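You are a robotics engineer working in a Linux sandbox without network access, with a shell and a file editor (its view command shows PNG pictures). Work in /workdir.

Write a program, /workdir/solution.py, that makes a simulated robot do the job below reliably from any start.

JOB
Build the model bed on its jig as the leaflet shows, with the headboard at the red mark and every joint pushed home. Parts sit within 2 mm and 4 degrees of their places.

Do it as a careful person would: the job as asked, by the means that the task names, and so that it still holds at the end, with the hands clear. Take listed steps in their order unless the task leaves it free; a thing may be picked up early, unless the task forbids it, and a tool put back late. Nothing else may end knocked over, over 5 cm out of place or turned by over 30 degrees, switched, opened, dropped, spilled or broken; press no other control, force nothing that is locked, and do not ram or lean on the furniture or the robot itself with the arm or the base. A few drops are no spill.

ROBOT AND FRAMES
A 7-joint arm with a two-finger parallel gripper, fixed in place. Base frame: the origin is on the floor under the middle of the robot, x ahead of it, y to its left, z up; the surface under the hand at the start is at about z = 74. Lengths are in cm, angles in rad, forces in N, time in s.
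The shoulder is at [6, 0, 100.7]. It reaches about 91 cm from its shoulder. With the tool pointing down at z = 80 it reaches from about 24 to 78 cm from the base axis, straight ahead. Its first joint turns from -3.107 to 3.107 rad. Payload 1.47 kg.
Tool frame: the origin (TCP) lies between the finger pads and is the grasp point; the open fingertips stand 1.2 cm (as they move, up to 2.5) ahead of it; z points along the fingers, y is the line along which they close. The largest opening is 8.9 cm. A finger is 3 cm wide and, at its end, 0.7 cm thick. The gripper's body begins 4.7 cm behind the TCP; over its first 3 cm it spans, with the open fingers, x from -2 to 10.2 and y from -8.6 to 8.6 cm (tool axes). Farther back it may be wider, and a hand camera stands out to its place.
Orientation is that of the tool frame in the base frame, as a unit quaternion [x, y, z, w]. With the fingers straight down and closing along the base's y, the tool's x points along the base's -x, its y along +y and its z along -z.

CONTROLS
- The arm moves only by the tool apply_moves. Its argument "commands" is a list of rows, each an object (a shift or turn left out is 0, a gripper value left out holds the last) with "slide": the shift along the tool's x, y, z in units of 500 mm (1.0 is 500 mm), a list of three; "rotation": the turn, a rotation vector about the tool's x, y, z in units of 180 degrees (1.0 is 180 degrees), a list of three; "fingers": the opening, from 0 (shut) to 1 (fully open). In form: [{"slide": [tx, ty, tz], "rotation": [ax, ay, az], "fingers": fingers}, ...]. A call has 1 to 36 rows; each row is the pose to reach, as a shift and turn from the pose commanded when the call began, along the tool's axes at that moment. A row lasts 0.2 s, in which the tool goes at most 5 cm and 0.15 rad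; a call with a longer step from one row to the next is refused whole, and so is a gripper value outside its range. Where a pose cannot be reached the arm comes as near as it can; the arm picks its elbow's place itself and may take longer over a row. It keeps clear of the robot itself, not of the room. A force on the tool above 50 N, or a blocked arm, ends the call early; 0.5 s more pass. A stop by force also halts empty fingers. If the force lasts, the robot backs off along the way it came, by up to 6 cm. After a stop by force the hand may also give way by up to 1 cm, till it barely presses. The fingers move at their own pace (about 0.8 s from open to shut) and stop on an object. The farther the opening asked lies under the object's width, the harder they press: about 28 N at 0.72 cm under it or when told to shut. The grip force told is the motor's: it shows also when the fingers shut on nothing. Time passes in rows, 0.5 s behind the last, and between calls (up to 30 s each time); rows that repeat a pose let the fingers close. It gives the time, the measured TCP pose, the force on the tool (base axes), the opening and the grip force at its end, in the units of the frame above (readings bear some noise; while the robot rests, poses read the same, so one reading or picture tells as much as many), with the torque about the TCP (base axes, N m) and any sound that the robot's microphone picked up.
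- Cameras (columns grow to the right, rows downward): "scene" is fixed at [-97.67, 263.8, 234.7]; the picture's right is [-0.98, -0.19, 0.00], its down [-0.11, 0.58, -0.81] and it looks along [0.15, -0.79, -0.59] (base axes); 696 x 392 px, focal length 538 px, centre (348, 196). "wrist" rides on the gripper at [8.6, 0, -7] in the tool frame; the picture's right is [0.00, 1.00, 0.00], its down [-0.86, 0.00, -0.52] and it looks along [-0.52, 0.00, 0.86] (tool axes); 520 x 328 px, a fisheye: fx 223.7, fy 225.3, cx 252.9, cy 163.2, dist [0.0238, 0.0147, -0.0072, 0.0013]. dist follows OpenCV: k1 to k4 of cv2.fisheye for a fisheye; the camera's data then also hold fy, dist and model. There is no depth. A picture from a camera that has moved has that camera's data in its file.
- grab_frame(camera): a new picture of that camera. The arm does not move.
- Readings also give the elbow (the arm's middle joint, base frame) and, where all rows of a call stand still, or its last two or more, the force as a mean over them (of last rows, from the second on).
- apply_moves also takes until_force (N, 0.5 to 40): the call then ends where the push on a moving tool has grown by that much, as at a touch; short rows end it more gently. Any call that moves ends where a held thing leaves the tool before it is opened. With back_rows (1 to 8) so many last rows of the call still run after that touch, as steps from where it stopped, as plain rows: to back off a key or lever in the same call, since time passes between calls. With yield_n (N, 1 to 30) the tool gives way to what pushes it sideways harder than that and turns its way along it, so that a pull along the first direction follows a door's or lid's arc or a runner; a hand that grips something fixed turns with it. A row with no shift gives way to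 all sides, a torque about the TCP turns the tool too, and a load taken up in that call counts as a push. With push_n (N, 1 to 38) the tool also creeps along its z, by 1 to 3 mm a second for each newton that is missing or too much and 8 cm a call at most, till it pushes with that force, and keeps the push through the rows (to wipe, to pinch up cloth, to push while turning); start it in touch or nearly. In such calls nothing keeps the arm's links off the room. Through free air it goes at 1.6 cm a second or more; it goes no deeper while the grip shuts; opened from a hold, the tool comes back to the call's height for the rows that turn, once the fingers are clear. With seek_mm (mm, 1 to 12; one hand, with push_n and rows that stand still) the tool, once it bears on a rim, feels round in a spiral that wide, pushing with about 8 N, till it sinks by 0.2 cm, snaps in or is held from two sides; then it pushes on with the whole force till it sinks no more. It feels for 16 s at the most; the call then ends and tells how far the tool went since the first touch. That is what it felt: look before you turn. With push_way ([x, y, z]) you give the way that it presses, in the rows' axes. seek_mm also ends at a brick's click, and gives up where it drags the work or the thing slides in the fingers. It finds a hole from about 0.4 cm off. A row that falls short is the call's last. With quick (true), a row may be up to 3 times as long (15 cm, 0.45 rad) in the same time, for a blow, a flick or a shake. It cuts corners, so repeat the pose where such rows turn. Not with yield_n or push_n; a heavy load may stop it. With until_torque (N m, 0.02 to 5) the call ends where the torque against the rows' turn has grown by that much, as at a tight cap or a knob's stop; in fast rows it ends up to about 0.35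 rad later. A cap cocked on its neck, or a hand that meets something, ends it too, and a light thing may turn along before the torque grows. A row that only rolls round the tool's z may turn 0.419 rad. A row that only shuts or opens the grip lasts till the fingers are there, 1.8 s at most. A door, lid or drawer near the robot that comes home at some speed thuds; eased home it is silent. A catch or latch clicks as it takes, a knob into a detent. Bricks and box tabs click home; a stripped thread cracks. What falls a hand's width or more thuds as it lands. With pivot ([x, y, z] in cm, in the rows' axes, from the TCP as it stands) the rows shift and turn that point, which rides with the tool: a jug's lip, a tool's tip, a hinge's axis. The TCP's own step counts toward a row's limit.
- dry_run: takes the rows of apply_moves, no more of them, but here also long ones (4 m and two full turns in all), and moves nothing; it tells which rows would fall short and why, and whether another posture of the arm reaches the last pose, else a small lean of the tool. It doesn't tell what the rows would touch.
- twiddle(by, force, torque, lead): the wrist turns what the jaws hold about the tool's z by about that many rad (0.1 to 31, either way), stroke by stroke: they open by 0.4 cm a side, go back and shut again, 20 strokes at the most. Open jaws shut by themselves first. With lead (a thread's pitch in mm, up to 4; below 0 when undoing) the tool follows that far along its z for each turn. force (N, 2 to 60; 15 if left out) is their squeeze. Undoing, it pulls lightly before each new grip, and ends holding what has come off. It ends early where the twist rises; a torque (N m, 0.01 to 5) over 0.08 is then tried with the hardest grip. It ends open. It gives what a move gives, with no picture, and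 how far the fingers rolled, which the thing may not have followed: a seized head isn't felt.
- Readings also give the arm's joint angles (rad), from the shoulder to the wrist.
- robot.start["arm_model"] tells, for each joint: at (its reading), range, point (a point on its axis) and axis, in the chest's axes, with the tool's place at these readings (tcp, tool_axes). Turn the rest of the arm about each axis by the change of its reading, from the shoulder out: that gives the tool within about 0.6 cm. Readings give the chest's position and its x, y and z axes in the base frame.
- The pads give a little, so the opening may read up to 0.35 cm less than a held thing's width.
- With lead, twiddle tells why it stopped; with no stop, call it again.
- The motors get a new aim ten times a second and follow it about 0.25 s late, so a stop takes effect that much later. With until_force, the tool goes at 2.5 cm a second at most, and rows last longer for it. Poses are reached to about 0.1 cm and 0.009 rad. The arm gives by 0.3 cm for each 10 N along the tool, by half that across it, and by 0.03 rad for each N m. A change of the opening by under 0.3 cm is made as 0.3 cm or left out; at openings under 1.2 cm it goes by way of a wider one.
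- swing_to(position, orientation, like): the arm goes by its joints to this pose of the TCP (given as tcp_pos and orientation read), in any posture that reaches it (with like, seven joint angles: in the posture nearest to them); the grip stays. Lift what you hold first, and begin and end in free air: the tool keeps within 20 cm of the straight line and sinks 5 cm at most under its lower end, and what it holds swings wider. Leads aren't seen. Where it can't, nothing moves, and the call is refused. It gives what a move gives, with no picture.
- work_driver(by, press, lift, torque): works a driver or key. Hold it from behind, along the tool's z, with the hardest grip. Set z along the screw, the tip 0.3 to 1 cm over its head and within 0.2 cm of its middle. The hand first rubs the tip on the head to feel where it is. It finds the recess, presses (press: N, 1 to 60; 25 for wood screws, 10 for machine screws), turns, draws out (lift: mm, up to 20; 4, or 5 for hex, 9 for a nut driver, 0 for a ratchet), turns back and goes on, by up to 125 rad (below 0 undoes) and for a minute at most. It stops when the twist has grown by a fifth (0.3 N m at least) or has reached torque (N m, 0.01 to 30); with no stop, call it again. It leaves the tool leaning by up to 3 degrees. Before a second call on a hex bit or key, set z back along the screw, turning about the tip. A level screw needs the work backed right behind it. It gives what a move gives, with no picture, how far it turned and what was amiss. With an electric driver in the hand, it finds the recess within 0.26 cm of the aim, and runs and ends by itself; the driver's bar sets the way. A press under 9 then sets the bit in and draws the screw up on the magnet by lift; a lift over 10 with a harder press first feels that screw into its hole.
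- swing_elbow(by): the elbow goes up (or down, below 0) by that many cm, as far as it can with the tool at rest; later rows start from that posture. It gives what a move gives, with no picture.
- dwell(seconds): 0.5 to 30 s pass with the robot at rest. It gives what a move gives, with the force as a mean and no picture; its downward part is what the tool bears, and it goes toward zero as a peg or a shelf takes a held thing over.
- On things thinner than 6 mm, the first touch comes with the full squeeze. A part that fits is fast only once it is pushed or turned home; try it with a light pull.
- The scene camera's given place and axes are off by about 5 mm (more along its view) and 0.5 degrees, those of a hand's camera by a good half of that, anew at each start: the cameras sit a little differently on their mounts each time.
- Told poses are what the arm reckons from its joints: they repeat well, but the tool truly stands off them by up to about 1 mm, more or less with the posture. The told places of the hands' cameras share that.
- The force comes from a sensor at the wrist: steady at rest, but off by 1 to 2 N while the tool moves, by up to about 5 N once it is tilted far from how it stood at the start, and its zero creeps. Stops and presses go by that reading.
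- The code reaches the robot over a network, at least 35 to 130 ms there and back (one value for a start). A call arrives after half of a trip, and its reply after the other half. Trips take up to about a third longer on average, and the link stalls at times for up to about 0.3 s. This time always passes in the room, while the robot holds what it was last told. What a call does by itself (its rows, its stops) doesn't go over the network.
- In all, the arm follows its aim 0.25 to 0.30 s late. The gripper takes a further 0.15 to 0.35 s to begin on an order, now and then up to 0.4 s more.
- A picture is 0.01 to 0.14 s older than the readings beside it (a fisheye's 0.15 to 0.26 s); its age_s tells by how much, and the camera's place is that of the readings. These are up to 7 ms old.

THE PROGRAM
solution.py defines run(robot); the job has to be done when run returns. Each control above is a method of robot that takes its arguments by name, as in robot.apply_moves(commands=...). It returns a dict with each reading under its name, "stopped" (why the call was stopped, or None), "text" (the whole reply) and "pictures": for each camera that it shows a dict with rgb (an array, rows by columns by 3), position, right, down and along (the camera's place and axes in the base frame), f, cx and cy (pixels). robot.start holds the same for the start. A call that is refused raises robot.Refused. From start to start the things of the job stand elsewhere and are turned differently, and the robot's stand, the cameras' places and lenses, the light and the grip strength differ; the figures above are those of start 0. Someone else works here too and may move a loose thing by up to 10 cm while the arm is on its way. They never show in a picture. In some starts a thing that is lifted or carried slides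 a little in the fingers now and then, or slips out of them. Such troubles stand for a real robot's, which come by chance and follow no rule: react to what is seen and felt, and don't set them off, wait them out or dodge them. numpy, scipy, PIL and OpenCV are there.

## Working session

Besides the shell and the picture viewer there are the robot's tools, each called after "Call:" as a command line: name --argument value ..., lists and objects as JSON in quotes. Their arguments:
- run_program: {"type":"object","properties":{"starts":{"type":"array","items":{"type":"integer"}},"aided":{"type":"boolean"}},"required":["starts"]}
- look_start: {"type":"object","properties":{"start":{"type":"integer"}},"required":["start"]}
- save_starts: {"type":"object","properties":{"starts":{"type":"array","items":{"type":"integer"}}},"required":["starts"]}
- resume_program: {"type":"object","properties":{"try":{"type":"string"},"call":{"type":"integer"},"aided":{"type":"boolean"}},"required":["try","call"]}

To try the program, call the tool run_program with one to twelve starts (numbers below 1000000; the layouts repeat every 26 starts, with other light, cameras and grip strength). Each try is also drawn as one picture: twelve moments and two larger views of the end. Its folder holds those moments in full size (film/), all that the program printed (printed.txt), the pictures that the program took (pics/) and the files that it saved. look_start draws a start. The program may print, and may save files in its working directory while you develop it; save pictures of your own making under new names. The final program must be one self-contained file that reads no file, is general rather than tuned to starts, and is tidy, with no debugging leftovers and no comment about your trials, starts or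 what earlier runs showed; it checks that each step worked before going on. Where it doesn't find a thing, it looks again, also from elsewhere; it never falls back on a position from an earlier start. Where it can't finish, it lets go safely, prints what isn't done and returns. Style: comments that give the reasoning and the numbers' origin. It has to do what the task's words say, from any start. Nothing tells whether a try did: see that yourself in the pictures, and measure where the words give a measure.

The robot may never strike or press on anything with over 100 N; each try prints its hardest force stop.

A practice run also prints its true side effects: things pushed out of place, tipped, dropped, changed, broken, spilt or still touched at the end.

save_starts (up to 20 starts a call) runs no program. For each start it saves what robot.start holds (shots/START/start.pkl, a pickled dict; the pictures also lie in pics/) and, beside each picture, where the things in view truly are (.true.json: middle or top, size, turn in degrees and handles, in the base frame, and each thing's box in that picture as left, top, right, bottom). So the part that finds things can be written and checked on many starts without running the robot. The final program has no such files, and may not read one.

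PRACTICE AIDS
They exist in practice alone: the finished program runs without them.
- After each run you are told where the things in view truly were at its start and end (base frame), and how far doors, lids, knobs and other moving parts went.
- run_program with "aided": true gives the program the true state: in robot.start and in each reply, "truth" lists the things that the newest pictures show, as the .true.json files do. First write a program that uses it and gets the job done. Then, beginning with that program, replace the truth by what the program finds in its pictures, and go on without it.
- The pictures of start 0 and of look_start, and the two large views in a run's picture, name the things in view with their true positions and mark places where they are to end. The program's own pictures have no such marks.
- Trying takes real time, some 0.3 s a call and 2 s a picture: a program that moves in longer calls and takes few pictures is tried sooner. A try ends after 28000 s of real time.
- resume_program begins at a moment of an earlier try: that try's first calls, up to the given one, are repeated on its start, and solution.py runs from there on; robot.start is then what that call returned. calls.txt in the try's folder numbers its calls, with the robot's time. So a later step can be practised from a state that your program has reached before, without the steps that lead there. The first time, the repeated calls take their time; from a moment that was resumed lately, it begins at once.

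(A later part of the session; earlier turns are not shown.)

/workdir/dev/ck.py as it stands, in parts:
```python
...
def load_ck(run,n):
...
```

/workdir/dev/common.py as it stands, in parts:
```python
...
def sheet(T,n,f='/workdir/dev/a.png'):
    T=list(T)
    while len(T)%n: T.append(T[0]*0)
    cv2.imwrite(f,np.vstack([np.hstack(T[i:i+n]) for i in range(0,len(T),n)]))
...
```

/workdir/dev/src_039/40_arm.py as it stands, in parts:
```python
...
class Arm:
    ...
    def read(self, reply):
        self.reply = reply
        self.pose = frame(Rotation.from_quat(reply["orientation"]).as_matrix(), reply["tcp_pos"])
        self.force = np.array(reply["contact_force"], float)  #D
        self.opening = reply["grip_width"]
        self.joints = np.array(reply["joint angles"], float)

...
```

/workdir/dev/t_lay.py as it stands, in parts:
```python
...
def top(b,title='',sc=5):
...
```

```bash
cd /workdir; cat dev/src/60_build.py
```

```text
# ----------------------------------------------------------------------------------------------
# Building
# ----------------------------------------------------------------------------------------------

# Camera places 28 cm over the bench, with the hand's yaw and lean: three overlapping rows over
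# all that the arm can reach, then two views with the hand turned, which show up the mount's error.
SURVEY = [(40, -30, -0.4, 0.25), (40, -8, 0, 0.2), (40, 14, 0, 0.2), (38, 36, 0.2, 0.25), (36, 58, 0.5, 0.25),
          (54, 60, 0.4, 0.5), (53, 42, 0.2, 0.4), (54, 24, 0, 0.35), (54, 2, 0, 0.35), (54, -22, -0.2, 0.4),
          (62, -42, -0.4, 0.55), (71, -24, -0.2, 0.5), (71, -4, 0, 0.5), (70, 16, 0, 0.5), (67, 38, 0.2, 0.55),
          (54, 26, 1.7, 0), (54, 2, -1.4, 0)]
BENCH_HEIGHT = 74   # as the task gives it; the fit of the jig tells it exactly
HOME = 0.14         # a seated part reads up to 0.07 cm high, one caught in a lead-in 0.17 cm and more
TOLERANCE = 0.2     # the job's 2 mm ...
MOST_TURN = 0.07    # ... and 4 degrees
ROUNDS = 36         # of fetching, putting aside or searching, for one step
PATIENCE = 2600     # seconds; four times what a build takes when nothing goes wrong
SEARCHES = 2        # of the whole bench, before a part counts as lost


def slid(change):
    """Whether a change of a part's pose in the fingers is more than a picture can be off."""
    return np.linalg.norm(change[:3]) > 0.3 or np.linalg.norm(change[3:]) > 0.035


class Builder:
    """Does the job, and keeps account of where every part is."""

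    def __init__(self, robot):
        self.robot, self.arm = robot, Arm(robot)
        self.camera = Camera(robot.start["pictures"]["wrist"], self.arm.pose)
        self.jig = self.surveyed = self.room = self.planner = None
        self.loose, self.built = [], {}     # the parts on the bench, and those seated by step
        self.held = self.hold = None        # the part in the fingers, and the tool's pose in its frame
        self.width = 0                      # of the part between the fingers
        self.lost_at = None                 # a place where something is amiss and has to be looked into
        self.searches = 0                   # how often the part needed next has been sought in vain

    @property
    def assembly(self):
        return [self.jig, *self.built.values()]

    @property
    def scene(self):
        return self.assembly + self.loose

    def others(self, thing):
        return [other for other in self.scene if other is not thing]

    def around(self, thing, reach=15):
        return [thing] + [other for other in self.others(thing) if other.distance(thing.centre) < reach]

    def missing(self):
        known = collections.Counter(thing.kind for thing in self.scene)
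        return list((collections.Counter(step.kind for step in STEPS) - known).elements())

    # ---- Looking ----

    def look(self):
        # A picture is up to 0.26 s old; the rest at the end of each move covers that.
        picture = self.robot.grab_frame(camera="wrist")["pictures"]["wrist"]
        return View(self.camera, picture["rgb"], self.arm.pose, self.arm.opening)

    def camera_at(self, x, y, z, yaw, lean):
        tool = tool_pose((0, 0, 0), yaw, lean)
        return shift(*((x, y, z) - carry(tool, self.camera.mount[:3, 3]))) @ tool

    def survey(self):
        """Find the jig, the parts and whatever else is in the way. If something is missed, the
        round is made again from a few centimetres aside."""
        arm, views = self.arm, []
        arm.move(shift(z=max(0, BENCH_HEIGHT + 28 - arm.pose[2, 3])) @ arm.aim, opening=FULL_OPENING)
        arm.swing(tool_pose((44, np.clip(arm.pose[1, 3], -15, 15), BENCH_HEIGHT + 30), 0, 0.2))
        for aside in (0, -7, 7):
            for x, y, yaw, lean in SURVEY:
                arm.move(self.camera_at(x - abs(aside) / 2, y + aside, BENCH_HEIGHT + 28, yaw, lean), step=4.8, rest=1)
                views.append(self.look())
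            dump("survey", views)  #D
            self.jig = find_jig(views, BENCH_HEIGHT)
            if self.jig is None:
                continue
            fit(views, [Body([self.jig], (1, 1, 0.5, 0.001, 0.001, 0.1))], [self.jig],
                (12, 10, 8, 6, 5, 4, 3, 3, 2), calibrate=True)
            bench = self.jig.pose[2, 3]
            self.loose = search(views, Plan(views, *BENCH_AREA, bench + 0.9), bench,
                                [step.kind for step in STEPS], [self.jig])
            log("survey", len(self.loose))  #D
            if len(self.loose) == len(STEPS):
                break
        if self.jig is None or not self.loose or not borne_out(views, self.jig, self.scene):
            raise Trouble("the jig and the kit were not found")
        fit(views, [Body([thing], (1, 1, 0.5, 0.003, 0.003, 0.1)) for thing in self.scene], self.scene,
            (6, 5, 4, 3, 3, 2, 2, 2, 2), calibrate=True)
        for thing in self.loose:
            self.tell_side(nearest_views(views, thing, 6), thing)
        self.surveyed = self.jig.pose
        self.room = Room(Plan(views, *BENCH_AREA, self.jig.pose[2, 3]), self.jig, self.loose)
        self.planner = Planner(arm, self.room, self.jig)
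        log("survey", twist(self.jig.pose), self.camera.mount[:3, 3])  #D

    def tell_side(self, views, thing):
        """Turn a part over or end for end if its pockets show that way. Says whether it did."""
        rest = self.around(thing)[1:]
        before, gains = merit(views, thing, rest + [thing]), []
        for turned in flips(thing):
            # Turning over is the less likely, and a part on its end shows little: both take clear evidence.
            unlikely = turned.pose[2, 2] < thing.pose[2, 2] - 1 or abs(thing.lengthwise[2]) > 0.7
            gains.append((merit(views, turned, rest + [turned]) - before - (12 if unlikely else 1), turned.pose))
        gain, pose = max(gains, key=lambda option: option[0], default=(0, None))
        if gains and gain > -6: log(f"  side {thing.kind} {gain:.1f}")  #D
        if gain > 0:
            thing.pose = pose
        return gain > 0

    def look_from(self, spot, height):
        """A view from so high over the spot, or from as near to that as the arm can go: it cannot
        fold up closer than 34 cm to its shoulder, and leans the hand out for far spots."""
        kinematics = self.arm.kinematics
        bearing, radius = kinematics.bearing(spot), max(34, np.linalg.norm(spot - kinematics.shoulder[:2]))
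        x, y = kinematics.shoulder[:2] + radius * np.array([np.cos(bearing), np.sin(bearing)])
        tool = self.camera_at(x, y, self.room.bench + height, bearing / 2, 0.3 if radius < 56 else 0.5)
        self.travel(self.planner.vantage(tool, self.scene), FULL_OPENING)
        view = self.look()
        snap(view, self.scene)  #D
        return view

    def look_round(self, place):
        # The camera sees farther back than ahead, so the ring lies a little beyond the place.
        return [self.look_from(place[:2] + aside, 24) for aside in ((-1, -9), (9, -6), (9, 6), (-1, 9), (-6, 0))]

    def find_again(self):
        """Look round the place where a part went missing, then farther and farther from it,
        till all parts are accounted for."""
        place = self.lost_at
        views = self.look_round(place)
        aside = 6 * np.array([-1, (-1) ** self.searches]) * (self.searches > 0)     # from elsewhere each time
        spots = sorted((spot[:2] + aside for spot in SURVEY), key=lambda spot: np.linalg.norm(spot - place[:2]))
        for more in ([], spots[:6], spots[6:]):
            views += [self.look_from(spot, 28) for spot in sorted(more, key=self.arm.kinematics.bearing)]
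            self.take_stock(views)
            log(" find again", place, self.missing())  #D
            if not self.missing():
                break
        self.lost_at = None

    def take_stock(self, views):
        """Bring what is believed of all parts into line with the views."""
        self.find_work(views, self.jig.centre)
        moved = [thing for thing in self.loose if not self.still_there(views, thing)]
        self.loose = [thing for thing in self.loose if thing not in moved]
        self.find_missing(views)
        # A fallen part may hide others, so they get their verdict only now.
        for thing in moved:
            if (thing.kind in self.missing() and self.still_there(views, thing)
                    and not any(overlap(thing, other) for other in self.scene)):
                log("  KEPT", thing.kind)  #D
                self.loose.append(thing)
        for step in reversed(list(self.built)):
            if self.seems_disturbed(views, step):
                self.inspect(step)

    def still_there(self, views, thing):
        """Whether a loose part lies about where it did, as far as the views can tell."""
        near, around, before = nearest_views(views, thing, 4), self.around(thing), thing.pose
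        if evidence(near, thing, around)[1].sum() < 150 or borne_out(near, thing, around):
            return True
        refine(near, thing, around, LYING)
        if plain_to_see(near, thing, around):
            return True
        thing.pose = before
        log("  DOUBT", thing.kind, thing.centre, evs(near, thing, around), thing.distance(near[0].pose[:3, 3]))  #D
        return thing.distance(near[0].pose[:3, 3]) > 28 and not gone(near, thing, around)

    def find_missing(self, views):
        """First among the parts that lie flat, on the bench or the jig or in a pocket; then in space."""
        for floor in self.room.bench + np.array([0, SHAPES["jig"].size[2], POCKET_FLOOR]):
            if not self.missing():
                return
            plan = Plan(views, *BENCH_AREA, floor + 0.7, self.scene[1:])
            for flat in search(views, plan, floor, self.missing(), self.scene, any_way=True):
                # With one end on a neighbour, a part can still pass for flat.
                near, rest, leaning = nearest_views(views, flat, 6), self.scene, Thing(flat.kind, flat.pose)
                refine(near, leaning, rest + [leaning], ANY_WAY)
                leans = merit(near, leaning, rest + [leaning]) > 1.15 * merit(near, flat, rest + [flat])
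                thing = leaning if leans else flat
                log("  FOUND flat", thing.kind, f"{floor:.1f}", leans, thing.centre, thing.pose[2, :3], evs(near, thing, rest + [thing]), plain_to_see(near, thing, rest + [thing]))  #D
                if plain_to_see(near, thing, rest + [thing]) and self.room.admits(thing):
                    self.loose.append(thing)
        if self.missing():
            count = len(self.loose)  #D
            self.loose += search_space(views, self.missing(), self.scene, self.room, plan.bare)
            for thing in self.loose[count:]: log("  FOUND in space", thing.kind, thing.centre, thing.pose[2, :3])  #D

    def seems_disturbed(self, views, step):
        """A part that has been built on is held in place; and from afar, 2 mm cannot be told."""
        thing = self.built[step]
        near = [view for view in nearest_views(views, thing, 5) if thing.distance(view.pose[:3, 3]) < 28]
        if self.built_on(step) or len(near) < 3 or evidence(near, thing, self.scene)[1].sum() < 100:
            return False
        self.find_work(near, thing.centre)
        return not self.measure(near, thing)[1]

    def inspect(self, step):
        """Look at a seated part from all round. If it is not right, it counts as loose again."""
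        thing = self.built[step]
        views = self.look_round(thing.centre)
        self.find_work(views, thing.centre)
        seen, right = self.measure(views, thing)
        if not right:
            log("  UNSEATED", step.name)  #D
            print(f"{step.name}: it does not sit right")
            del self.built[step]
            self.loose += [seen] * bool(seen)
            self.find_missing(views)

    def built_on(self, step):
        """Whether the part of a later step touches this one."""
        thing = self.built[step]
        later = [self.built[other] for other in STEPS[STEPS.index(step) + 1:] if other in self.built]
        return any(thing.distance(carry(other.pose, other.shape.points)).min() < 0.1 for other in later)

    def measure(self, views, thing):
        """A seated part as it is seen (None if it is not), and whether that is within the tolerance."""
        seen = Thing(thing.kind, thing.pose)
        scene = self.others(thing) + [seen]
        refine(views, seen, scene, (0.2, 0.2, 0.15, 0.02, 0.02, 0.02))
        off, turned = seen.centre - thing.centre, np.linalg.norm(twist(inverse(thing.pose) @ seen.pose)[3:])
        log(f"  measure {thing.kind} {len(views)}", off, f"{turned:.3f}", evs(views, seen, scene))  #D
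        if not borne_out(views, seen, scene):
            return None, False
        # It cannot be lower than its seat, and one end can be high without the middle showing it.
        # Once down in its joints, no part but a side rail has room to be off sideways.
        lift = (seen.corners() - thing.corners())[:, 2].max()
        aside = np.hypot(*off[:2]) if thing.kind == "side rail" else 0
        within = aside < TOLERANCE and lift < TOLERANCE and turned < MOST_TURN
        return seen, within or merit(views, seen, scene) < merit(views, thing, self.scene)

    def find_work(self, views, near):
        """The tool stands up to a millimetre off its reading, by an amount that depends on the
        posture; so the work is fitted afresh, as it appears from here."""
        self.jig.pose = self.surveyed
        for step, thing in self.built.items():
            thing.pose = self.surveyed @ step.seat
        body = Body(self.assembly, (0.15, 0.15, 0.1, 0.002, 0.002, 0.004), shift(*near))
        fit(views, [body], self.scene + [self.held] * bool(self.held), (6, 4, 3, 2, 2, 2))
        self.work = body.moved  #D

    def sight(self, doubt=14):
        """Find the held part and the work in one picture. Says whether the part was made out.
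        One picture tells the part's distance only to about 0.4 cm, and a wrong pose can gain up to
        13 edge points by chance; so the part is taken to have slid only if that gains over doubt."""
        view, held, tool = self.look(), self.held, self.arm.pose
        pads = tool @ shift(z=tip_reach(self.arm.opening) - 1)
        expected = held.pose = tool @ inverse(self.hold)
        fit([view], [Body([held], (0.06, 0.08, 0.03, 0.01, 0.005, 0.005), pads)], [held], (8, 6, 4, 3, 2, 2))
        steady, guesses = borne_out([view], held, [held]), []
        for tilt, sink in [(0, 0)] if steady else itertools.product(np.arange(-6, 7) * 0.12, (0, 0.6, 1.2)):
            guess = Thing(held.kind, shift(z=-sink) @ pads @ turn(y=tilt) @ inverse(pads) @ expected)
            refine([view], guess, [guess], (0.5, 0.08, 0.4, 0.01, 0.08, 0.005), pads)
            guesses.append((merit([view], guess, [guess]), guess.pose))
        score, pose = max(guesses, key=lambda guess: guess[0])
        change = twist(inverse(pads) @ pose @ inverse(held.pose) @ pads)
< truncated lines 262-345 >
...ow = arm.pose @ inverse(self.hold)
            miss = np.abs(carry(inverse(pose) @ now, foot) - foot).max(0)
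            if miss[:2].max() < 0.06 and miss[2] < 0.2:
                break
            self.move(pose @ inverse(now) @ arm.aim, step=1, rest=1)
        log("  align", _, twist(inverse(pose) @ arm.pose @ inverse(self.hold)))  #D

    def above(self, pose):
        """How far the held part is above the pose."""
        centre = self.held.shape.centre
        return carry(self.arm.pose @ inverse(self.hold), centre)[2] - carry(pose, centre)[2]

    def lower(self, pose, force):
        """Straight down till the part bears with the force; returns how far above the pose that is.
        At 1.25 cm a second the stop's lag adds about 4 N."""
        self.move(shift(z=-self.above(pose) - 1) @ self.arm.aim, step=0.25, rest=1, until_force=force)
        log("  lower", str(self.arm.reply["stopped"])[:18], twist(inverse(pose) @ self.arm.pose @ inverse(self.hold)), self.arm.force)  #D
        return self.above(pose)

    # ---- Handling ----

    def look_closely(self, thing):
        """From just above a loose part: see that it and its neighbours lie as believed."""
        views, around = [self.look()], self.around(thing)
        for other in around:
            if other in self.loose and (other is thing or evidence(views, other, around)[1].sum() > 100):
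                before = other.pose
                refine(views, other, around, (0.3, 0.3, 0.05, 0.004, 0.004, 0.03))
                if other is thing or not borne_out(views, other, around):  #D
                    log("  see", other.kind, other is thing, evs(views, other, around))  #D
                if not borne_out(views, other, around):
                    other.pose = before
                    # One picture may show a part badly; it stays an obstacle till more are taken.
                    if (other is thing and not thing.sure) or gone(views, other, around):
                        snap(views[0], around)  #D
                        other.sure, self.lost_at = True, other.centre
                        raise Trouble("a part is not where it was")
        snap(views[0], around)  #D
        # One picture may not show the pockets at all, so in doubt a look from all round decides.
        if not thing.seen_all_round and self.tell_side(views, thing):
            self.tell_side(self.look_round(thing.centre), thing)
            thing.seen_all_round = True
            raise Trouble("a part may lie the other way round")

    def pick(self, thing, grip):
        """Look at the part from close by, come down round it with care, and shut the fingers. The
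        grip has worked if they stop within their pads' give of its width, and it shows in them."""
        arm, planned = self.arm, thing.pose
        way, over = way_out(thing, grip.part @ grip.hold)
        try:
            self.travel(shift(*(way * max(over, LOOK_HEIGHT))) @ grip.part @ grip.hold, grip.opening)
        except Trouble:
            thing.failed_holds.append(grip.hold)
            raise
        self.look_closely(thing)
        part = thing.pose @ inverse(planned) @ grip.part
        tool = part @ grip.hold
        if not self.planner.clear(self.room.heights(self.others(thing)), tool, grip.opening, 0.05):
            thing.failed_holds.append(grip.hold)
            raise Trouble("the fingers have no room")
        why = arm.move(shift(*(way * over)) @ tool, step=3) or arm.move(tool, step=0.4, rest=1, until_force=5)
        # Round a low part the fingertips go within 2 mm of the bench, and may just touch it.
        if why and way @ (arm.pose - tool)[:3, 3] < 0.3:
            why = arm.move(shift(*(way * 0.1)) @ arm.aim, rest=1)
            log("  touched")  #D
        if not why:
            arm.follow([arm.aim], opening=0)
        log(" pick", thing.kind, f"cost {grip.cost:.1f} tilt {np.arccos(-tool[2, 2].clip(-1, 1)):.2f} roll {tool[2, 1]:.2f} moved", twist(inverse(planned) @ thing.pose)[[0, 1, 5]], why and why[:60], "w", arm.opening, arm.reply["finger_force"], arm.pose[:3, 3] - tool[:3, 3])  #D
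        self.loose.remove(thing)
        self.held, self.hold, self.width = thing, inverse(part) @ arm.pose, grip.width
        thing.pose, thing.seen_all_round = part, False
        # Someone may have moved it even while the hand came down. But the hand's shadow can hide
        # it too; so if it has been found at the same place again, the right width is proof enough.
        if why or abs(arm.opening - grip.width) > 0.3 or not (self.sight() or thing.sure):
            thing.pose, thing.sure, self.lost_at = part, True, carry(part, thing.shape.centre)
            thing.failed_holds.append(grip.hold)
            self.loose.append(thing)
            self.let_go(grip.opening)
            raise Trouble("the grip missed")

    def let_go(self, opening):
        """Open the fingers and draw them off the part, in the plane of their pads."""
        arm = self.arm
        way, over = way_out(Thing(self.held.kind, arm.pose @ inverse(self.hold)), arm.pose)
        self.held = None
        arm.follow([arm.aim], opening=opening)
        arm.move(self.planner.within_reach(shift(*(way * max(over, LOOK_HEIGHT))) @ arm.aim), step=2, rest=1)

    def drag(self, thing, tool, way):
        """Slide a part over the bench under a fingertip. Pressing 0.15 cm past the touch gives
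        about 3 N, and the part lags some 0.3 cm behind the hand."""
        arm = self.arm
        self.travel(self.raised(tool), 0)
        arm.move(shift(z=2) @ tool, shift(z=0.8) @ tool, step=2)
        touched = arm.move(shift(z=-0.7) @ tool, step=0.25, rest=1, until_force=4)
        log(" drag", thing.kind, way, touched and touched[:20], arm.pose[:3, 3] - tool[:3, 3])  #D
        if touched:
            pressed = shift(z=-0.15) @ arm.aim
            arm.move(pressed, rest=1)
            arm.move(shift(*(way + 0.3 * unit(way))) @ pressed, step=0.5, rest=1, until_force=15)
            thing.pose = shift(*(arm.pose - pressed)[:2, 3]) @ thing.pose
        self.lost_at = thing.centre
        arm.move(self.raised(arm.aim), step=2)
        self.find_again()

    def set_down(self, place):
        """Lay the held part on the bench. If it does not arrive as planned, the place is looked into."""
        held, planned = self.held, self.hold
        self.travel(shift(z=2.5) @ place @ self.hold)
        if not self.sight():
            self.lost_at = place[:3, 3]
        elif slid(twist(inverse(planned) @ self.hold)):
            raise Trouble("the part has slid in the fingers")
        touched = self.move(shift(z=0.5) @ place @ self.hold, step=0.5, rest=1, until_force=6)
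        if touched or abs(self.lower(place, 3)) > 0.5:
            self.lost_at = place[:3, 3]
        held.pose, held.sure = place, True
        self.loose.append(held)
        self.let_go(self.width + 1)

    def put_aside(self):
        """Put the held part down on a free place: upright if the grip allows it, with the fingers
        clear of the bench if it can be, and a long part on its end only if nothing else will do."""
        shape, heights, planner = self.held.shape, self.room.heights(self.scene), self.planner
        for on_end, gap, turns in itertools.product((False, True), (0, 2), range(3)):
            places = [place for place in planner.lay_bys(shape, heights, turns)
                      if (shape.extent(place)[2] > TALL) == on_end]
            places = [place @ symmetry for place in places[:48] for symmetry in shape.symmetries]
            for place in sorted(places, key=lambda place: np.round(planner.strain(place @ self.hold, 2))):
                tool = shift(z=gap) @ place @ self.hold
                if (planner.strain(tool, 2) < np.inf and planner.clear(heights, tool, self.width + 1)
                        and planner.reachable(heights, tool)):
                    return self.set_down(place)
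        raise Trouble("there is no place to put the part down")

    def fetch(self, step):
        """Take a part for the step, in a grip that can seat it; by way of lay-bys if need be."""
        for moves in range(6):
            things = [thing for thing in self.loose if thing.kind == step.kind]
            if not things:
                self.lost_at, self.searches = self.jig.centre, self.searches + 1
                raise Trouble(f"no {step.kind} was found")
            self.searches = 0
            # One that has fallen onto something is in the way, so it comes first.
            things = [thing for thing in things if thing.corners()[:, 2].min() > self.room.bench + 0.5
                      or np.abs(thing.pose[2, :3]).max() < 0.999] or things
            heights = {thing: self.room.heights(self.others(thing)) for thing in things}
            for most_stops in range(4):
                ways = [(self.planner.first_grip(thing, heights[thing], step, most_stops), thing) for thing in things]
                grip, thing = min(ways, key=lambda way: way[0].cost if way[0] else np.inf)
                # No way needs more than three stops, so after that many the shortest will do.
                if grip and (grip.cost < STOP_COST * (most_stops + 1) or moves >= 3):
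                    break
            if grip is None:
                drags = ((thing, self.planner.drag(thing, heights[thing])) for thing in things)
                thing, drag = next((option for option in drags if option[1]), (None, None))
                if drag:
                    self.drag(thing, *drag)
                    continue
                clearings = (self.planner.clearing(thing, self.loose, self.scene) for thing in things)
                thing, grip = next(filter(None, clearings), (None, None))
                if grip is None:
                    break
            self.pick(thing, grip)
            if grip.goal is None:
                return
            self.set_down(grip.goal)
            if self.lost_at is not None:
                self.find_again()
        self.lost_at = things[0].centre
        raise Trouble(f"the {step.kind} cannot be gripped")

    def seat(self, step):
        """Slide the held part into its joints and push it home. They have hardly any play, so a
        part that bears on a rim feels its way in; if that fails, it is lifted and sighted anew.
        Says whether the part was felt to stop at just the depth of its seat."""
        arm, held, gripped = self.arm, self.held, self.hold
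        self.travel(shift(z=step.entry + 2) @ self.jig.pose @ step.seat @ self.hold)
        height = step.entry + 0.3
        for attempt in range(4):
            # Once the part has failed to go in, a slide is no longer unlikely.
            if not (self.sight(doubt=3) if attempt else self.sight()):
                held.failed_holds.append(self.hold)
                raise Trouble("the part in the fingers cannot be made out")
            seat = self.jig.pose @ step.seat
            if not (self.planner.clear(self.room.heights(self.scene), shift(z=0.4) @ seat @ self.hold, arm.opening, 0)
                    and self.planner.strain(seat @ self.hold, height) < np.inf):
                held.failed_holds.append(self.hold)
                raise Trouble("the part has slid too far in the fingers")
            self.align(shift(z=height) @ seat)
            checkpoint(self, "hover")  #D
            left = self.lower(seat, 7)
            # Cross rails and posts meet two rims, one below the other.
            for _ in range(2):
                before = left
                for ease in (arm.wiggle, arm.feel_round):
                    if left > max(HOME, before - 0.3):
                        ease()
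                        log("  EASE", ease.__name__, twist(inverse(seat) @ arm.pose @ inverse(self.hold)), arm.force, arm.reply["clock"], arm.reply["stopped"])  #D
                        left = self.lower(seat, 7)
                if left > before - 0.15:
                    break
            # A part may have slid a little unseen; so one that stops only that much short for the
            # second time is let go of, and the check decides.
            if left < (0.35 if attempt else HOME):
                self.let_go(self.width + 0.7)
                held.pose = seat
                self.built[step] = held
                return abs(left) < HOME and not slid(twist(inverse(gripped) @ self.hold))
            height = min(left + 0.6, step.entry + 0.3)
            self.move(shift(z=height - self.above(seat) + 0.3) @ arm.aim, step=0.5, rest=1)
            arm.settle()
        self.lost_at = seat[:3, 3]
        raise Trouble("the part does not go in")

    def check(self, step, felt_home):
        """With the hand lifted, the part has to show where it belongs. In doubt, look from all round."""
        views, thing = [self.look()], self.built[step]
        self.find_work(views, thing.centre)
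        snap(views[0], self.assembly)  #D
        if not (self.measure(views, thing)[1] and felt_home):
            self.inspect(step)
            if step not in self.built:
                self.lost_at = thing.centre
                raise Trouble("the part has to be put in again")

    def build(self):
        """Always the first step of the leaflet that is not done, till none is left and all looks right."""
        rounds = collections.Counter()
        while True:
            step = next((step for step in STEPS if step not in self.built), None)
            name = step.name if step else "last look"
            rounds[name] += 1
            if rounds[name] > ROUNDS or self.searches > SEARCHES or self.arm.reply["clock"] > PATIENCE:
                raise Trouble(f"{name} was given up")
            log(name, self.arm.reply["clock"]); checkpoint(self, "step")  #D
            try:
                if self.held:
                    self.put_aside()
                elif self.lost_at is not None:
                    self.find_again()
                elif step:
                    self.fetch(step)
                    self.check(step, self.seat(step))
                else:
                    self.take_stock(self.look_round(self.jig.centre))
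                    if len(self.built) == len(STEPS):
                        return
            except Trouble as trouble:
                log(" TROUBLE", trouble)  #D
                print(f"{name}: {trouble}")

    def withdraw(self):
        """Leave nothing in the fingers, and the hand high above the bench. A part for which there
        is no free place is set down on whatever is below it."""
        arm = self.arm
        with contextlib.suppress(Trouble):
            if self.held:
                self.put_aside()
        with contextlib.suppress(Trouble):
            if self.held:
                arm.move(shift(z=self.room.bench - arm.aim[2, 3]) @ arm.aim, step=0.4, until_force=3)
                self.let_go(self.width + 1)
            if self.planner:
                arm.move(self.raised(arm.aim, max(0, self.room.bench + 28 - arm.aim[2, 3])))
```

```bash
cd /workdir; cat dev/src/45_room.py dev/src/70_run.py dev/ck.py dev/t_lay.py dev/t_fetch.py
```

```text
# ----------------------------------------------------------------------------------------------
# Keeping clear of the room
# ----------------------------------------------------------------------------------------------

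@functools.lru_cache(None)
def hand_points(opening, margin):
    """The outside of the hand in the tool frame, thickened by the margin, as points too close for
    a post's prong to pass between. The body is as given, 0.3 cm larger: links (which close in
    with the fingers), housing, camera and flange."""
    # A finger counts as a wedge, from its 0.7 cm end to its hinge 6 cm up and 3.2 cm out.
    x, share, up = lattice((-1.5 - margin, 0, 0), (1.5 + margin, 1, 6.8), 0.4).T
    y = opening / 2 - margin + share * (0.7 + 0.42 * up + 2 * margin)
    fingers = [np.c_[x, side * y, tip_reach(opening) - up] for side in (-1, 1)]
    links = max(5.8, 4.5 + opening / 2)
    boxes = [((-2.3, -links, -7.7), (2.3, links, -4.4)), ((-4.1, -5.8, -15), (4.1, 5.8, -7.7)),
             ((2.3, -4, -13), (10.7, 4, -4.4)), ((-4.5, -4.5, -20), (4.5, 4.5, -15))]
    body = [lattice(np.subtract(low, margin), np.add(high, margin), 0.7) for low, high in boxes]
    # The wrist joint, 4.5 cm thick each way, lies 7.6 cm to any side of the tool's z.
    wrist = [(12 * np.cos(a), 12 * np.sin(a), z) for a in np.arange(0, 6.28, 0.1) for z in (-20, -25, -30)]
    return np.vstack(fingers + body + [wrist])


@functools.lru_cache(None)
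def mitten(opening):
    """The hand with the gap between its fingers filled: on the way, nothing may get into that."""
    return np.unique(np.vstack([hand_points(round(share * opening, 1), 0) for share in (0, 0.35, 0.7, 1)]), axis=0)


class Room:
    """The height of everything on the bench, as a map."""

    CELL = 0.1

    def __init__(self, plan, jig, parts):
        """Starts from what a plan at bench height shows besides the jig and the parts."""
        self.low, self.bench = plan.low, np.float32(plan.height)
        for thing in [jig] + parts:
            plan.erase(thing)
        redness, yellowness, lightness = np.moveaxis(cv2.blur(plan.tint, (3, 3)), -1, 0)
        x = plan.low[0] + plan.CELL * np.arange(plan.seen.shape[1])
        heights = np.zeros(plan.seen.shape, np.float32)
        # Wares such as trays count as 4 cm high (the tray is 3.5). What is dark in front of the parts is the floor.
        wares = (plan.red > 0.15) | ((lightness < -1) & (x > jig.centre[0] - 15))
        for patch in self._patches(wares & (cv2.erode(plan.unexplained, np.ones((7, 7))) > 0), 15, 1):
            heights[patch] = 4
        # Leaflets stand at the back, leaning away at 60 degrees; paper is 0.12 bluer than the bench.
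        paper = (redness + yellowness < -0.085) & (lightness > -0.15) & (x > jig.centre[0] + 8)
        for patch in self._patches(paper, 3, 25):
            front = np.where(patch.any(1), x[patch.argmax(1)], x[-1]).astype(np.float32)
            rise = 1 + 1.9 * (x - cv2.erode(front[:, None], np.ones((21, 1))))
            heights = np.maximum(heights, rise.clip(max=35) * np.maximum.accumulate(patch, axis=1))
        scale = plan.CELL / self.CELL
        heights = cv2.dilate(heights.astype(np.float32), np.ones((3, 3)))
        self.clutter = self.bench + cv2.resize(heights, None, fx=scale, fy=scale, interpolation=cv2.INTER_NEAREST)
        # The jig stands square on the bench, so a rectangle round the kit as laid out is surely bench.
        kit = carry(inverse(jig.pose), np.vstack([part.corners() for part in parts]))
        outline = carry(jig.pose, corners(kit.min(0) - 1.5, kit.max(0) + 1.5))
        self.used = self._fill(np.zeros(self.clutter.shape, np.uint8), outline, 1) > 0

    def _fill(self, chart, points, value):
        cells = np.round((points[:, :2] - self.low) / self.CELL).astype(np.int32)
        return cv2.fillConvexPoly(chart, cv2.convexHull(cells), value)

    @staticmethod
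    def _patches(mask, speck, gap):
        """The mask as convex patches of 10 square cm or more, specks dropped and gaps bridged (cells)."""
        mask = cv2.morphologyEx(mask.astype(np.uint8), cv2.MORPH_OPEN, np.ones((speck, speck)))
        count, labels = cv2.connectedComponents(cv2.dilate(mask, np.ones((gap, gap))))
        for label in range(1, count):
            cells = np.argwhere((labels == label) & (mask > 0))[:, ::-1].astype(np.int32)
            if len(cells) * Plan.CELL ** 2 > 10:
                yield cv2.fillConvexPoly(np.zeros_like(mask), cv2.convexHull(cells), 1) > 0

    def heights(self, things):
        heights = self.clutter.copy()
        blocks = [carry(thing.pose, corners(*cell)) for thing in things for cell in thing.shape.cells]
        for block in sorted(blocks, key=lambda block: block[:, 2].max()):
            self._fill(heights, block, block[:, 2].max())
        return np.maximum(heights, self.clutter)

    def read(self, chart, points):
        index = np.round((points[..., :2] - self.low) / self.CELL).astype(int)
        index = np.clip(index, 0, np.array(chart.shape[::-1]) - 1)
        return chart[index[..., 1], index[..., 0]]

    def headroom(self, heights, points):
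        """How far the lowest of the points is above whatever is under it."""
        return (points[:, 2] - self.read(heights, points)).min()

    def admits(self, thing):
        """Whether a part can lie so: not in the wares, whose rims look much like rails, nor in the
        bench. Only an end that juts out over the edge may dip below its top."""
        points = carry(thing.pose, thing.shape.points)
        sunk = (points[:, 2] < self.bench - 0.4) & self.read(self.used, points)
        return thing.centre[2] > self.read(self.clutter, thing.centre) and not sunk.any()


def run(robot):
    robot = Counted(robot)  #D
    builder = Builder(robot)
    try:
        builder.survey()
        builder.build()
    except Trouble as trouble:
        print(f"Stopped: {trouble}")
    finally:
        builder.withdraw()
    undone = [step.name for step in STEPS if step not in builder.built]
    print("Not done: " + ", ".join(undone) if undone else "The bed is built.")
exec(open('/workdir/dev/common.py').read())
class FakeArm(Arm):
    def __init__(s,c):
        s.kinematics=Kinematics.__new__(Kinematics); s.kinematics.__dict__.update(c['kin']); s.read(c['reply']); s.aim=c['aim']
def load_ck(run,n):
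    d=glob.glob('/workdir/runs/'+run)[0]
    c=pickle.load(open(f'{d}/c{n:04d}.pkl','rb'))
    b=Builder.__new__(Builder); T=lambda t:None if t is None else Thing(*t)
    b.jig=T(c['jig']); b.loose=[T(t) for t in c['loose']]; b.built={STEPS[i]:T(t) for i,t in enumerate(c['built'].values())} if any(',' in k for k in c['built']) else {next(q for q in STEPS if q.name==k):T(t) for k,t in c['built'].items()}; b.held=T(c['held']); b.hold=c['hold']
    b.width=c.get('width'); b.lost_at=c.get('lost_at')
    b.arm=FakeArm(c); b.camera=Camera.__new__(Camera); b.camera.__dict__.update(c['cam']); b.surveyed=c['surveyed']
    b.room=Room.__new__(Room); b.room.__dict__.update(dict(np.load(d+'/room.npz'))); b.planner=Planner(b.arm,b.room,b.jig)
    ys,xs=np.nonzero(b.room.used)
    if int(run[:3])<28: b.room.used[max(0,ys.min()-15):ys.max()+15,xs.min()-15:xs.max()+15]=True
    return b
def changes(run,lim=0.5):
    d=glob.glob('/workdir/runs/'+run)[0]; prev=None
    for f in sorted(glob.glob(d+'/c0*.pkl')):
        c=pickle.load(open(f,'rb')); L=[Thing(*t) for t in c['loose']]
        if prev is not None:
            for t in L:
                same=[p for p in prev if p.kind==t.kind]
                if not same: print(f[-8:],'new',t.kind,t.centre); continue
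                p=min(same,key=lambda p:np.linalg.norm(p.centre-t.centre))
                if np.linalg.norm(p.centre-t.centre)>lim:
                    gone=[q.centre for q in same if min(np.linalg.norm(q.centre-u.centre) for u in L if u.kind==t.kind)>lim]
                    print(f[-8:],t.kind,gone,'->',t.centre,twist(t.pose)[3:])
        prev=L
exec(open('/workdir/dev/ck.py').read())
def top(b,title='',sc=5):
    im=np.full((int(130*sc),int(76*sc),3),200,np.uint8)
    P=lambda p:np.int32(np.c_[(p[:,0]-20)*sc,(75-p[:,1])*sc])
    cl=(b.room.clutter>b.room.bench+.1)
    ys,xs=np.nonzero(cl[::2,::2]); pts=P(np.c_[xs*.2+20,ys*.2-60]); pts=pts[(pts[:,1]>=0)&(pts[:,1]<im.shape[0])&(pts[:,0]<im.shape[1])]; im[pts[:,1],pts[:,0]]=150
    for t in sorted(b.scene,key=lambda t:t.corners()[:,2].max()):
        col={'pale':(170,230,250),'cherry':(60,110,200),'dark':(30,40,70)}[t.shape.wood]
        if t.kind=='jig': col=(220,240,240)
        h=cv2.convexHull(P(t.corners())); cv2.fillConvexPoly(im,h,col); cv2.polylines(im,[h],True,(0,0,0))
    m=carry(b.jig.pose,[(13.7,-5,0),(13.7,5,0)]); cv2.polylines(im,[P(m)],False,(0,0,255),3)
    for t in b.loose: cv2.putText(im,''.join(w[0] for w in t.kind.split())+(t.kind[1] if ' ' not in t.kind else ''),tuple(P(t.centre[None])[0].tolist()),0,.4,(255,0,0),1)
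    cv2.putText(im,title,(5,20),0,.6,(0,0,0),2)
    return im
if __name__=='__main__':
    I=[]
    for r in sys.argv[1:]:
        n=int(sorted(glob.glob(f'/workdir/runs/{r}/c0*.pkl'))[0][-8:-4]); I.append(top(load_ck(r,n),r))
    sheet(I,4)
# exercise Builder.fetch with ideal handling: t_fetch.py COUNT SEED MODE
exec(open('/workdir/dev/ck.py').read())
def ideal(b):
    b.ops=[]; b.searches=0; tl=lambda p:np.arccos(-p[2,2].clip(-1,1))
    def pick(t,g): b.loose.remove(t); b.held=t; b.hold=g.hold; b.ops.append(f'{t.kind[:4]} {tl(g.part@g.hold):.2f}'+('' if g.goal is None else f'>{tl(g.goal@g.hold):.2f}@{g.goal[0,3]:.0f},{g.goal[1,3]:.0f}'))
    def set_down(p): b.held.pose=p; b.loose.append(b.held); b.held=None
    def drag(t,tool,way): t.pose=shift(*way)@t.pose; b.ops.append(f'drag {np.linalg.norm(way):.0f}')
    b.pick,b.set_down,b.drag=pick,set_down,drag; b.lost_at=None
def attempt(b,step):
    ideal(b); t0=time.time()
    for _ in range(2):
        try: b.fetch(step); return f'ok {b.ops} {time.time()-t0:.0f}s'
        except Trouble as e:
            b.lost_at=None
            if not b.ops: break
    return f'FAIL {b.ops} {time.time()-t0:.0f}s'
def at_step(run,i):
    for f in sorted(glob.glob(f'/workdir/runs/{run}/c0*.pkl')):
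        c=pickle.load(open(f,'rb'))
        if len(c['built'])==i and c['held'] is None and c['lost_at'] is None: return load_ck(run,int(f[-8:-4]))
def rest_on(b,t,att,xy,yaw):
    """level pose on whatever is below; None if it would tip"""
    H=b.room.heights(b.others(t)); e=t.shape.extent(att)
    pose=shift(*xy,b.room.bench+e[2]/2)@turn(z=yaw)@att
    P=carry(shift(*xy,0)@turn(z=yaw),lattice(-e/2*(1,1,0),e/2*(1,1,0),.2)); h=b.room.read(H,P)
    top=P[h>h.max()-.05][:,:2].astype(np.float32)
    if len(top)<3 or cv2.pointPolygonTest(cv2.convexHull(top),tuple(map(float,xy)),True)<.15: return None
    return shift(z=h.max()-b.room.bench)@pose
if __name__=='__main__':
  if len(sys.argv)==1:
    b=load_ck('025_start8',[int(f[-8:-4]) for f in sorted(glob.glob('/workdir/runs/025_start8/c0*.pkl'))][-2]); print(attempt(b,STEPS[3]))
    b=at_step('025_start0',7); t=[t for t in b.loose if t.kind=='head rail'][0]
    t.pose=shift(63.9,29.5,b.room.bench+7.2)@turn(x=np.pi/2)@shift(z=-1.3); print(attempt(b,STEPS[7]))
  else:
    rng=np.random.default_rng(int(sys.argv[2])); runs=[os.path.basename(r) for r in sorted(glob.glob('/workdir/runs/02[018]_*')+glob.glob('/workdir/runs/03[01]_*'))]; it=0; mode=sys.argv[3]
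    while it<int(sys.argv[1]):
        r=runs[rng.integers(len(runs))]; i=int(rng.integers(20)); b=at_step(r,i); step=STEPS[i]
        if b is None: continue
        c=[t for t in b.loose if t.kind==step.kind]
        if not c: continue
        t=min(c,key=lambda t:b.jig.distance(t.centre)); b.loose=[o for o in b.loose if o is t or o.kind!=t.kind or rng.random()<.5]
        for o in b.loose:
            if o is not t and o.kind==t.kind: o.kind+='2'; SHAPES[o.kind]=o.shape
        p0=t.centre; R=[a for a in rests(t.kind,True) if t.shape.extent(a)[2]<6]; seat=(b.jig.pose@step.seat)[:2,3]
        if mode=='flat': R=[a for a in R if turns_needed(t.shape,a)==2 and t.shape.size.max()>TALL]
        if not R: continue
        for _ in range(100):
            att=R[rng.integers(len(R))]; xy=p0[:2]+rng.random()*(seat-p0[:2])+rng.normal(0,3,2)
            yaw=np.arctan2(*t.lengthwise[1::-1])+rng.normal(0,.4) if t.kind not in('leg','post') else rng.random()*7
            pose=rest_on(b,t,att,xy,yaw)
            if pose is not None and (mode in('any','flat') or carry(pose,t.shape.centre)[2]-t.shape.extent(att)[2]/2>b.room.bench+1.5): break
        else: continue
        it+=1; t.pose=pose; c=t.centre
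        print(r,step.name,'jig',carry(inverse(b.jig.pose),c).round(0),'r',round(np.hypot(c[0]-6,c[1])),pose[2,:3].round(0),attempt(b,step),flush=True)
```

```bash
cd /workdir; sed -n 260,347p dev/src/60_build.py; cat > /tmp/a.py <<'E'
exec(open('/workdir/dev/t_lay.py').read().split("if __name__")[0])
sheet([top(load_ck('039_start97',536),'536',7),top(load_ck('039_start97',506),'506',7)],2)
E
python3 /tmp/a.py; ls runs/039_start97/*.pkl | tail -40 | xargs -n1 basename | tr '\n' ' '; grep -n "plank" runs/039_start97/log.txt | head -40
```

```text
        score, pose = max(guesses, key=lambda guess: guess[0])
        change = twist(inverse(pads) @ pose @ inverse(held.pose) @ pads)
        log("  free", change[[0, 2, 4]], f"gain {score - merit([view], held, [held]):.1f}", steady)  #D
        if (slid(change) or not steady) and score > merit([view], held, [held]) + doubt:
            log("  SLID")  #D
            held.pose = pose
        self.find_work([view], held.centre)
        snap(view, self.assembly + [held])  #D
        log("  hand", twist(inverse(pads) @ held.pose @ inverse(expected) @ pads), "work", self.work[:3], evs([view], held, [held]))  #D
        # Held at a steep lean, a leg shows only about half of its edges clearly.
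        if not borne_out([view], held, [held], share=0.4):
            return False
        self.hold = inverse(held.pose) @ tool
        return True

    # ---- Moving ----

    def raised(self, tool, by=LOOK_HEIGHT):
        return self.planner.within_reach(shift(z=by) @ tool)

    def move(self, *goals, **options):
        """A move with a check that the part is still in the fingers; returns why it stopped."""
        why = self.arm.move(*goals, **options)
        if self.held and abs(self.arm.opening - self.width) > 0.4:
            log("  DROP", self.held.kind, why, self.arm.opening, self.arm.pose[:3, 3], self.arm.reply["clock"])  #D
            fallen = self.held.at(self.arm.pose @ inverse(self.hold))
            self.lost_at = fallen.centre
            # One that hung end down may be standing there, and is kept clear of till that is known.
            if abs(fallen.lengthwise[2]) > 0.95 and fallen.shape.size.max() > TALL:
                self.loose.append(fallen.at(shift(z=self.room.bench - fallen.corners()[:, 2].min()) @ fallen.pose))
            self.let_go(self.width + 0.7)
            raise Trouble("a part slipped out of the fingers")
        return why

    def route(self, goal, opening=None):
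        """The planner's path for the hand and whatever it holds."""
        body, margin = mitten(round(max(self.arm.opening, opening or 0), 1)), 2
        if self.held:
            shape = self.held.shape
            body = np.vstack([body, carry(inverse(self.hold), lattice(shape.low, shape.high, 1))])
            # The far end of a part that is turned up or down moves 3 cm in a row.
            if max(shape.extent(tool @ inverse(self.hold))[2] for tool in (self.arm.aim, goal)) > TALL:
                margin = 5
        # Loose parts may have been moved, so the empty hand stays above the tallest of them throughout.
        least = max([self.room.bench] + [thing.corners()[:, 2].max() for thing in self.loose if not self.held])
        return self.planner.path(goal, self.scene, body, least, margin)

    def travel(self, goal, opening=None):
        """Go to the goal through free air, by way of the plain posture if the arm would twist up."""
        arm, way = self.arm, self.route(goal, opening)
        # A swing goes high, so with a part in the fingers it is made only if it has to be.
        if arm.twisting(way) > (2 if self.held else 0.9):
            self.swing_towards(goal)
            way = self.route(goal, opening)
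        why = self.move(*way, step=4.8, rest=1, opening=opening)
        if why:
            log("  TRAVEL", why, arm.pose[:3, 3], arm.joints)  #D
            self.move(self.raised(arm.aim), step=2)
            raise Trouble(f"stopped on the way: {why}")
        arm.settle()

    def swing_towards(self, goal):
        """Get into the plain posture by the joints, 50 cm from the shoulder and 32 cm over the
        bench: there a swing's 20 cm of leeway and 5 cm of sinking meet nothing."""
        arm, kinematics = self.arm, self.arm.kinematics

        def aloft(pose):
            bearing = kinematics.bearing(pose[:3, 3])
            spot = kinematics.shoulder[:2] + 50 * np.array([np.cos(bearing), np.sin(bearing)])
            return frame(pose[:3, :3], (*spot, self.room.bench + 32))

        log("  SWING", arm.pose[:3, 3], goal[:3, 3], arm.joints)  #D
        self.move(*self.route(aloft(arm.aim)), step=4.8)
        for pose in (goal, arm.aim):
            try:
                return arm.swing(aloft(pose))
            except Trouble as trouble:
                print(f"No swing: {trouble}")

    def align(self, pose):
        """Bring the held part to the pose. The arm lands within about half a millimetre of its
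        aim, which is all the play that the joints have, so it corrects by its readings."""
        arm, shape = self.arm, self.held.shape
        foot = corners(shape.low, shape.high)[::2]
        for _ in range(3):
            now = arm.pose @ inverse(self.hold)
            miss = np.abs(carry(inverse(pose) @ now, foot) - foot).max(0)
            if miss[:2].max() < 0.06 and miss[2] < 0.2:
v180.pkl v181.pkl v182.pkl v183.pkl v184.pkl v185.pkl v186.pkl v187.pkl v188.pkl v189.pkl v190.pkl v191.pkl v192.pkl v193.pkl v194.pkl v195.pkl v196.pkl v197.pkl v198.pkl v199.pkl v200.pkl v201.pkl v202.pkl v203.pkl v204.pkl v205.pkl v206.pkl v207.pkl v208.pkl v209.pkl v210.pkl v211.pkl v212.pkl v213.pkl v214.pkl v215.pkl v216.pkl v217.pkl v218.pkl v219.pkl 156:   edge [53.962 25.329 76.016] cherry plank [54.943 26.501 75.24 ] 0.43 ev 290/692 122/258 False ['jig', 'leg', 'leg'] -6.04
157:   edge [62.269 12.194 76.159] cherry plank [63.786 14.126 75.797] 0.64 ev 296/425 33/91 False ['jig', 'leg'] -5.63
158:   edge [53.917  0.702 76.248] cherry plank [56.213  0.497 74.581] 0.73 ev 283/368 19/46 False ['jig', 'leg', 'leg'] -7.14
159:   edge [68.863 20.207 78.652] cherry plank [70.787 12.79  76.047] 0.44 ev 162/321 43/141 False [] -10.36
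160:   edge [54.787  0.472 76.06 ] cherry plank [54.233  0.49  74.59 ] 0.75 ev 217/274 21/42 False ['jig', 'leg', 'leg'] -7.61
161:   edge [57.989 11.225 84.25 ] cherry plank [57.495 13.868 87.8  ] 0.49 ev 118/220 19/56 True [] 1.01
162:   edge [68.88  17.729 78.774] cherry plank [67.588 17.677 83.64 ] 0.52 ev 167/286 19/71 False [] -3.32
163:   edge [70.165 29.175 74.35 ] cherry plank [73.924 28.069 73.334] 0.52 ev 302/553 33/94 True [] -16.79
164:   edge [54.015  0.474 76.094] cherry plank [55.594  0.491 74.589] 0.73 ev 269/346 17/42 False ['jig', 'leg', 'leg'] -7.28
165:   edge [67.74  19.278 81.503] cherry plank [67.491 20.554 80.612] 0.33 ev 103/303 27/95 False [] -3.31
166:   edge [64.106 22.42  82.208] cherry plank [62.89  19.22  81.853] 0.48 ev 324/583 66/234 True [] 0.08
167:   edge [65.315 27.65  75.924] cherry plank [73.969 27.767 75.373] 0.45 ev 217/474 31/80 True ['jig'] -15.90
168: find again [52.001 32.578 83.437] ['cherry plank']
176:  FOUND flat cherry plank 73.7 False [74.036 28.385 74.91 ] [-0.  0.  1.] ev 695/899 124/262 True
419:plank 1 896.1
421:  see cherry plank True ev 120/164 18/22
423: pick cherry plank cost 0.7 tilt 0.00 roll -0.00 moved [-0.05   0.029 -0.002] None w 1.2 23.0 [-0.018 -0.073  0.036]
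434:  measure cherry plank 1 [ 0.007  0.051 -0.03 ] 0.006 ev 88/102 12/15
435:plank 2 922.8
437:  see dark plank True ev 137/164 18/20
439: pick dark plank cost 0.1 tilt 0.00 roll -0.00 moved [ 0.014 -0.006  0.001] None w 1.2 23.1 [ 0.036 -0.019  0.01 ]
450:  measure dark plank 1 [0.043 0.023 0.002] 0.003 ev 77/106 12/14
451:plank 3 947.2
453: TROUBLE the cherry plank cannot be gripped
454:plank 3 947.2
461:  measure dark plank 5 [0.046 0.033 0.027] 0.003 ev 121/161 21/31
464:plank 3 962.4
466: TROUBLE the cherry plank cannot be gripped
467:plank 3 962.4
474:  measure dark plank 5 [0.066 0.034 0.039] 0.002 ev 123/162 18/31
477:plank 3 977.7
479: TROUBLE the cherry plank cannot be gripped
480:plank 3 977.7
487:  measure dark plank 5 [0.064 0.036 0.08 ] 0.003 ev 120/163 21/31
490:plank 3 993.1
492: TROUBLE the cherry plank cannot be gripped
493:plank 3 993.1
500:  measure dark plank 5 [0.049 0.04  0.033] 0.002 ev 121/163 17/30
503:plank 3 1008.4
505: TROUBLE the cherry plank cannot be gripped
```

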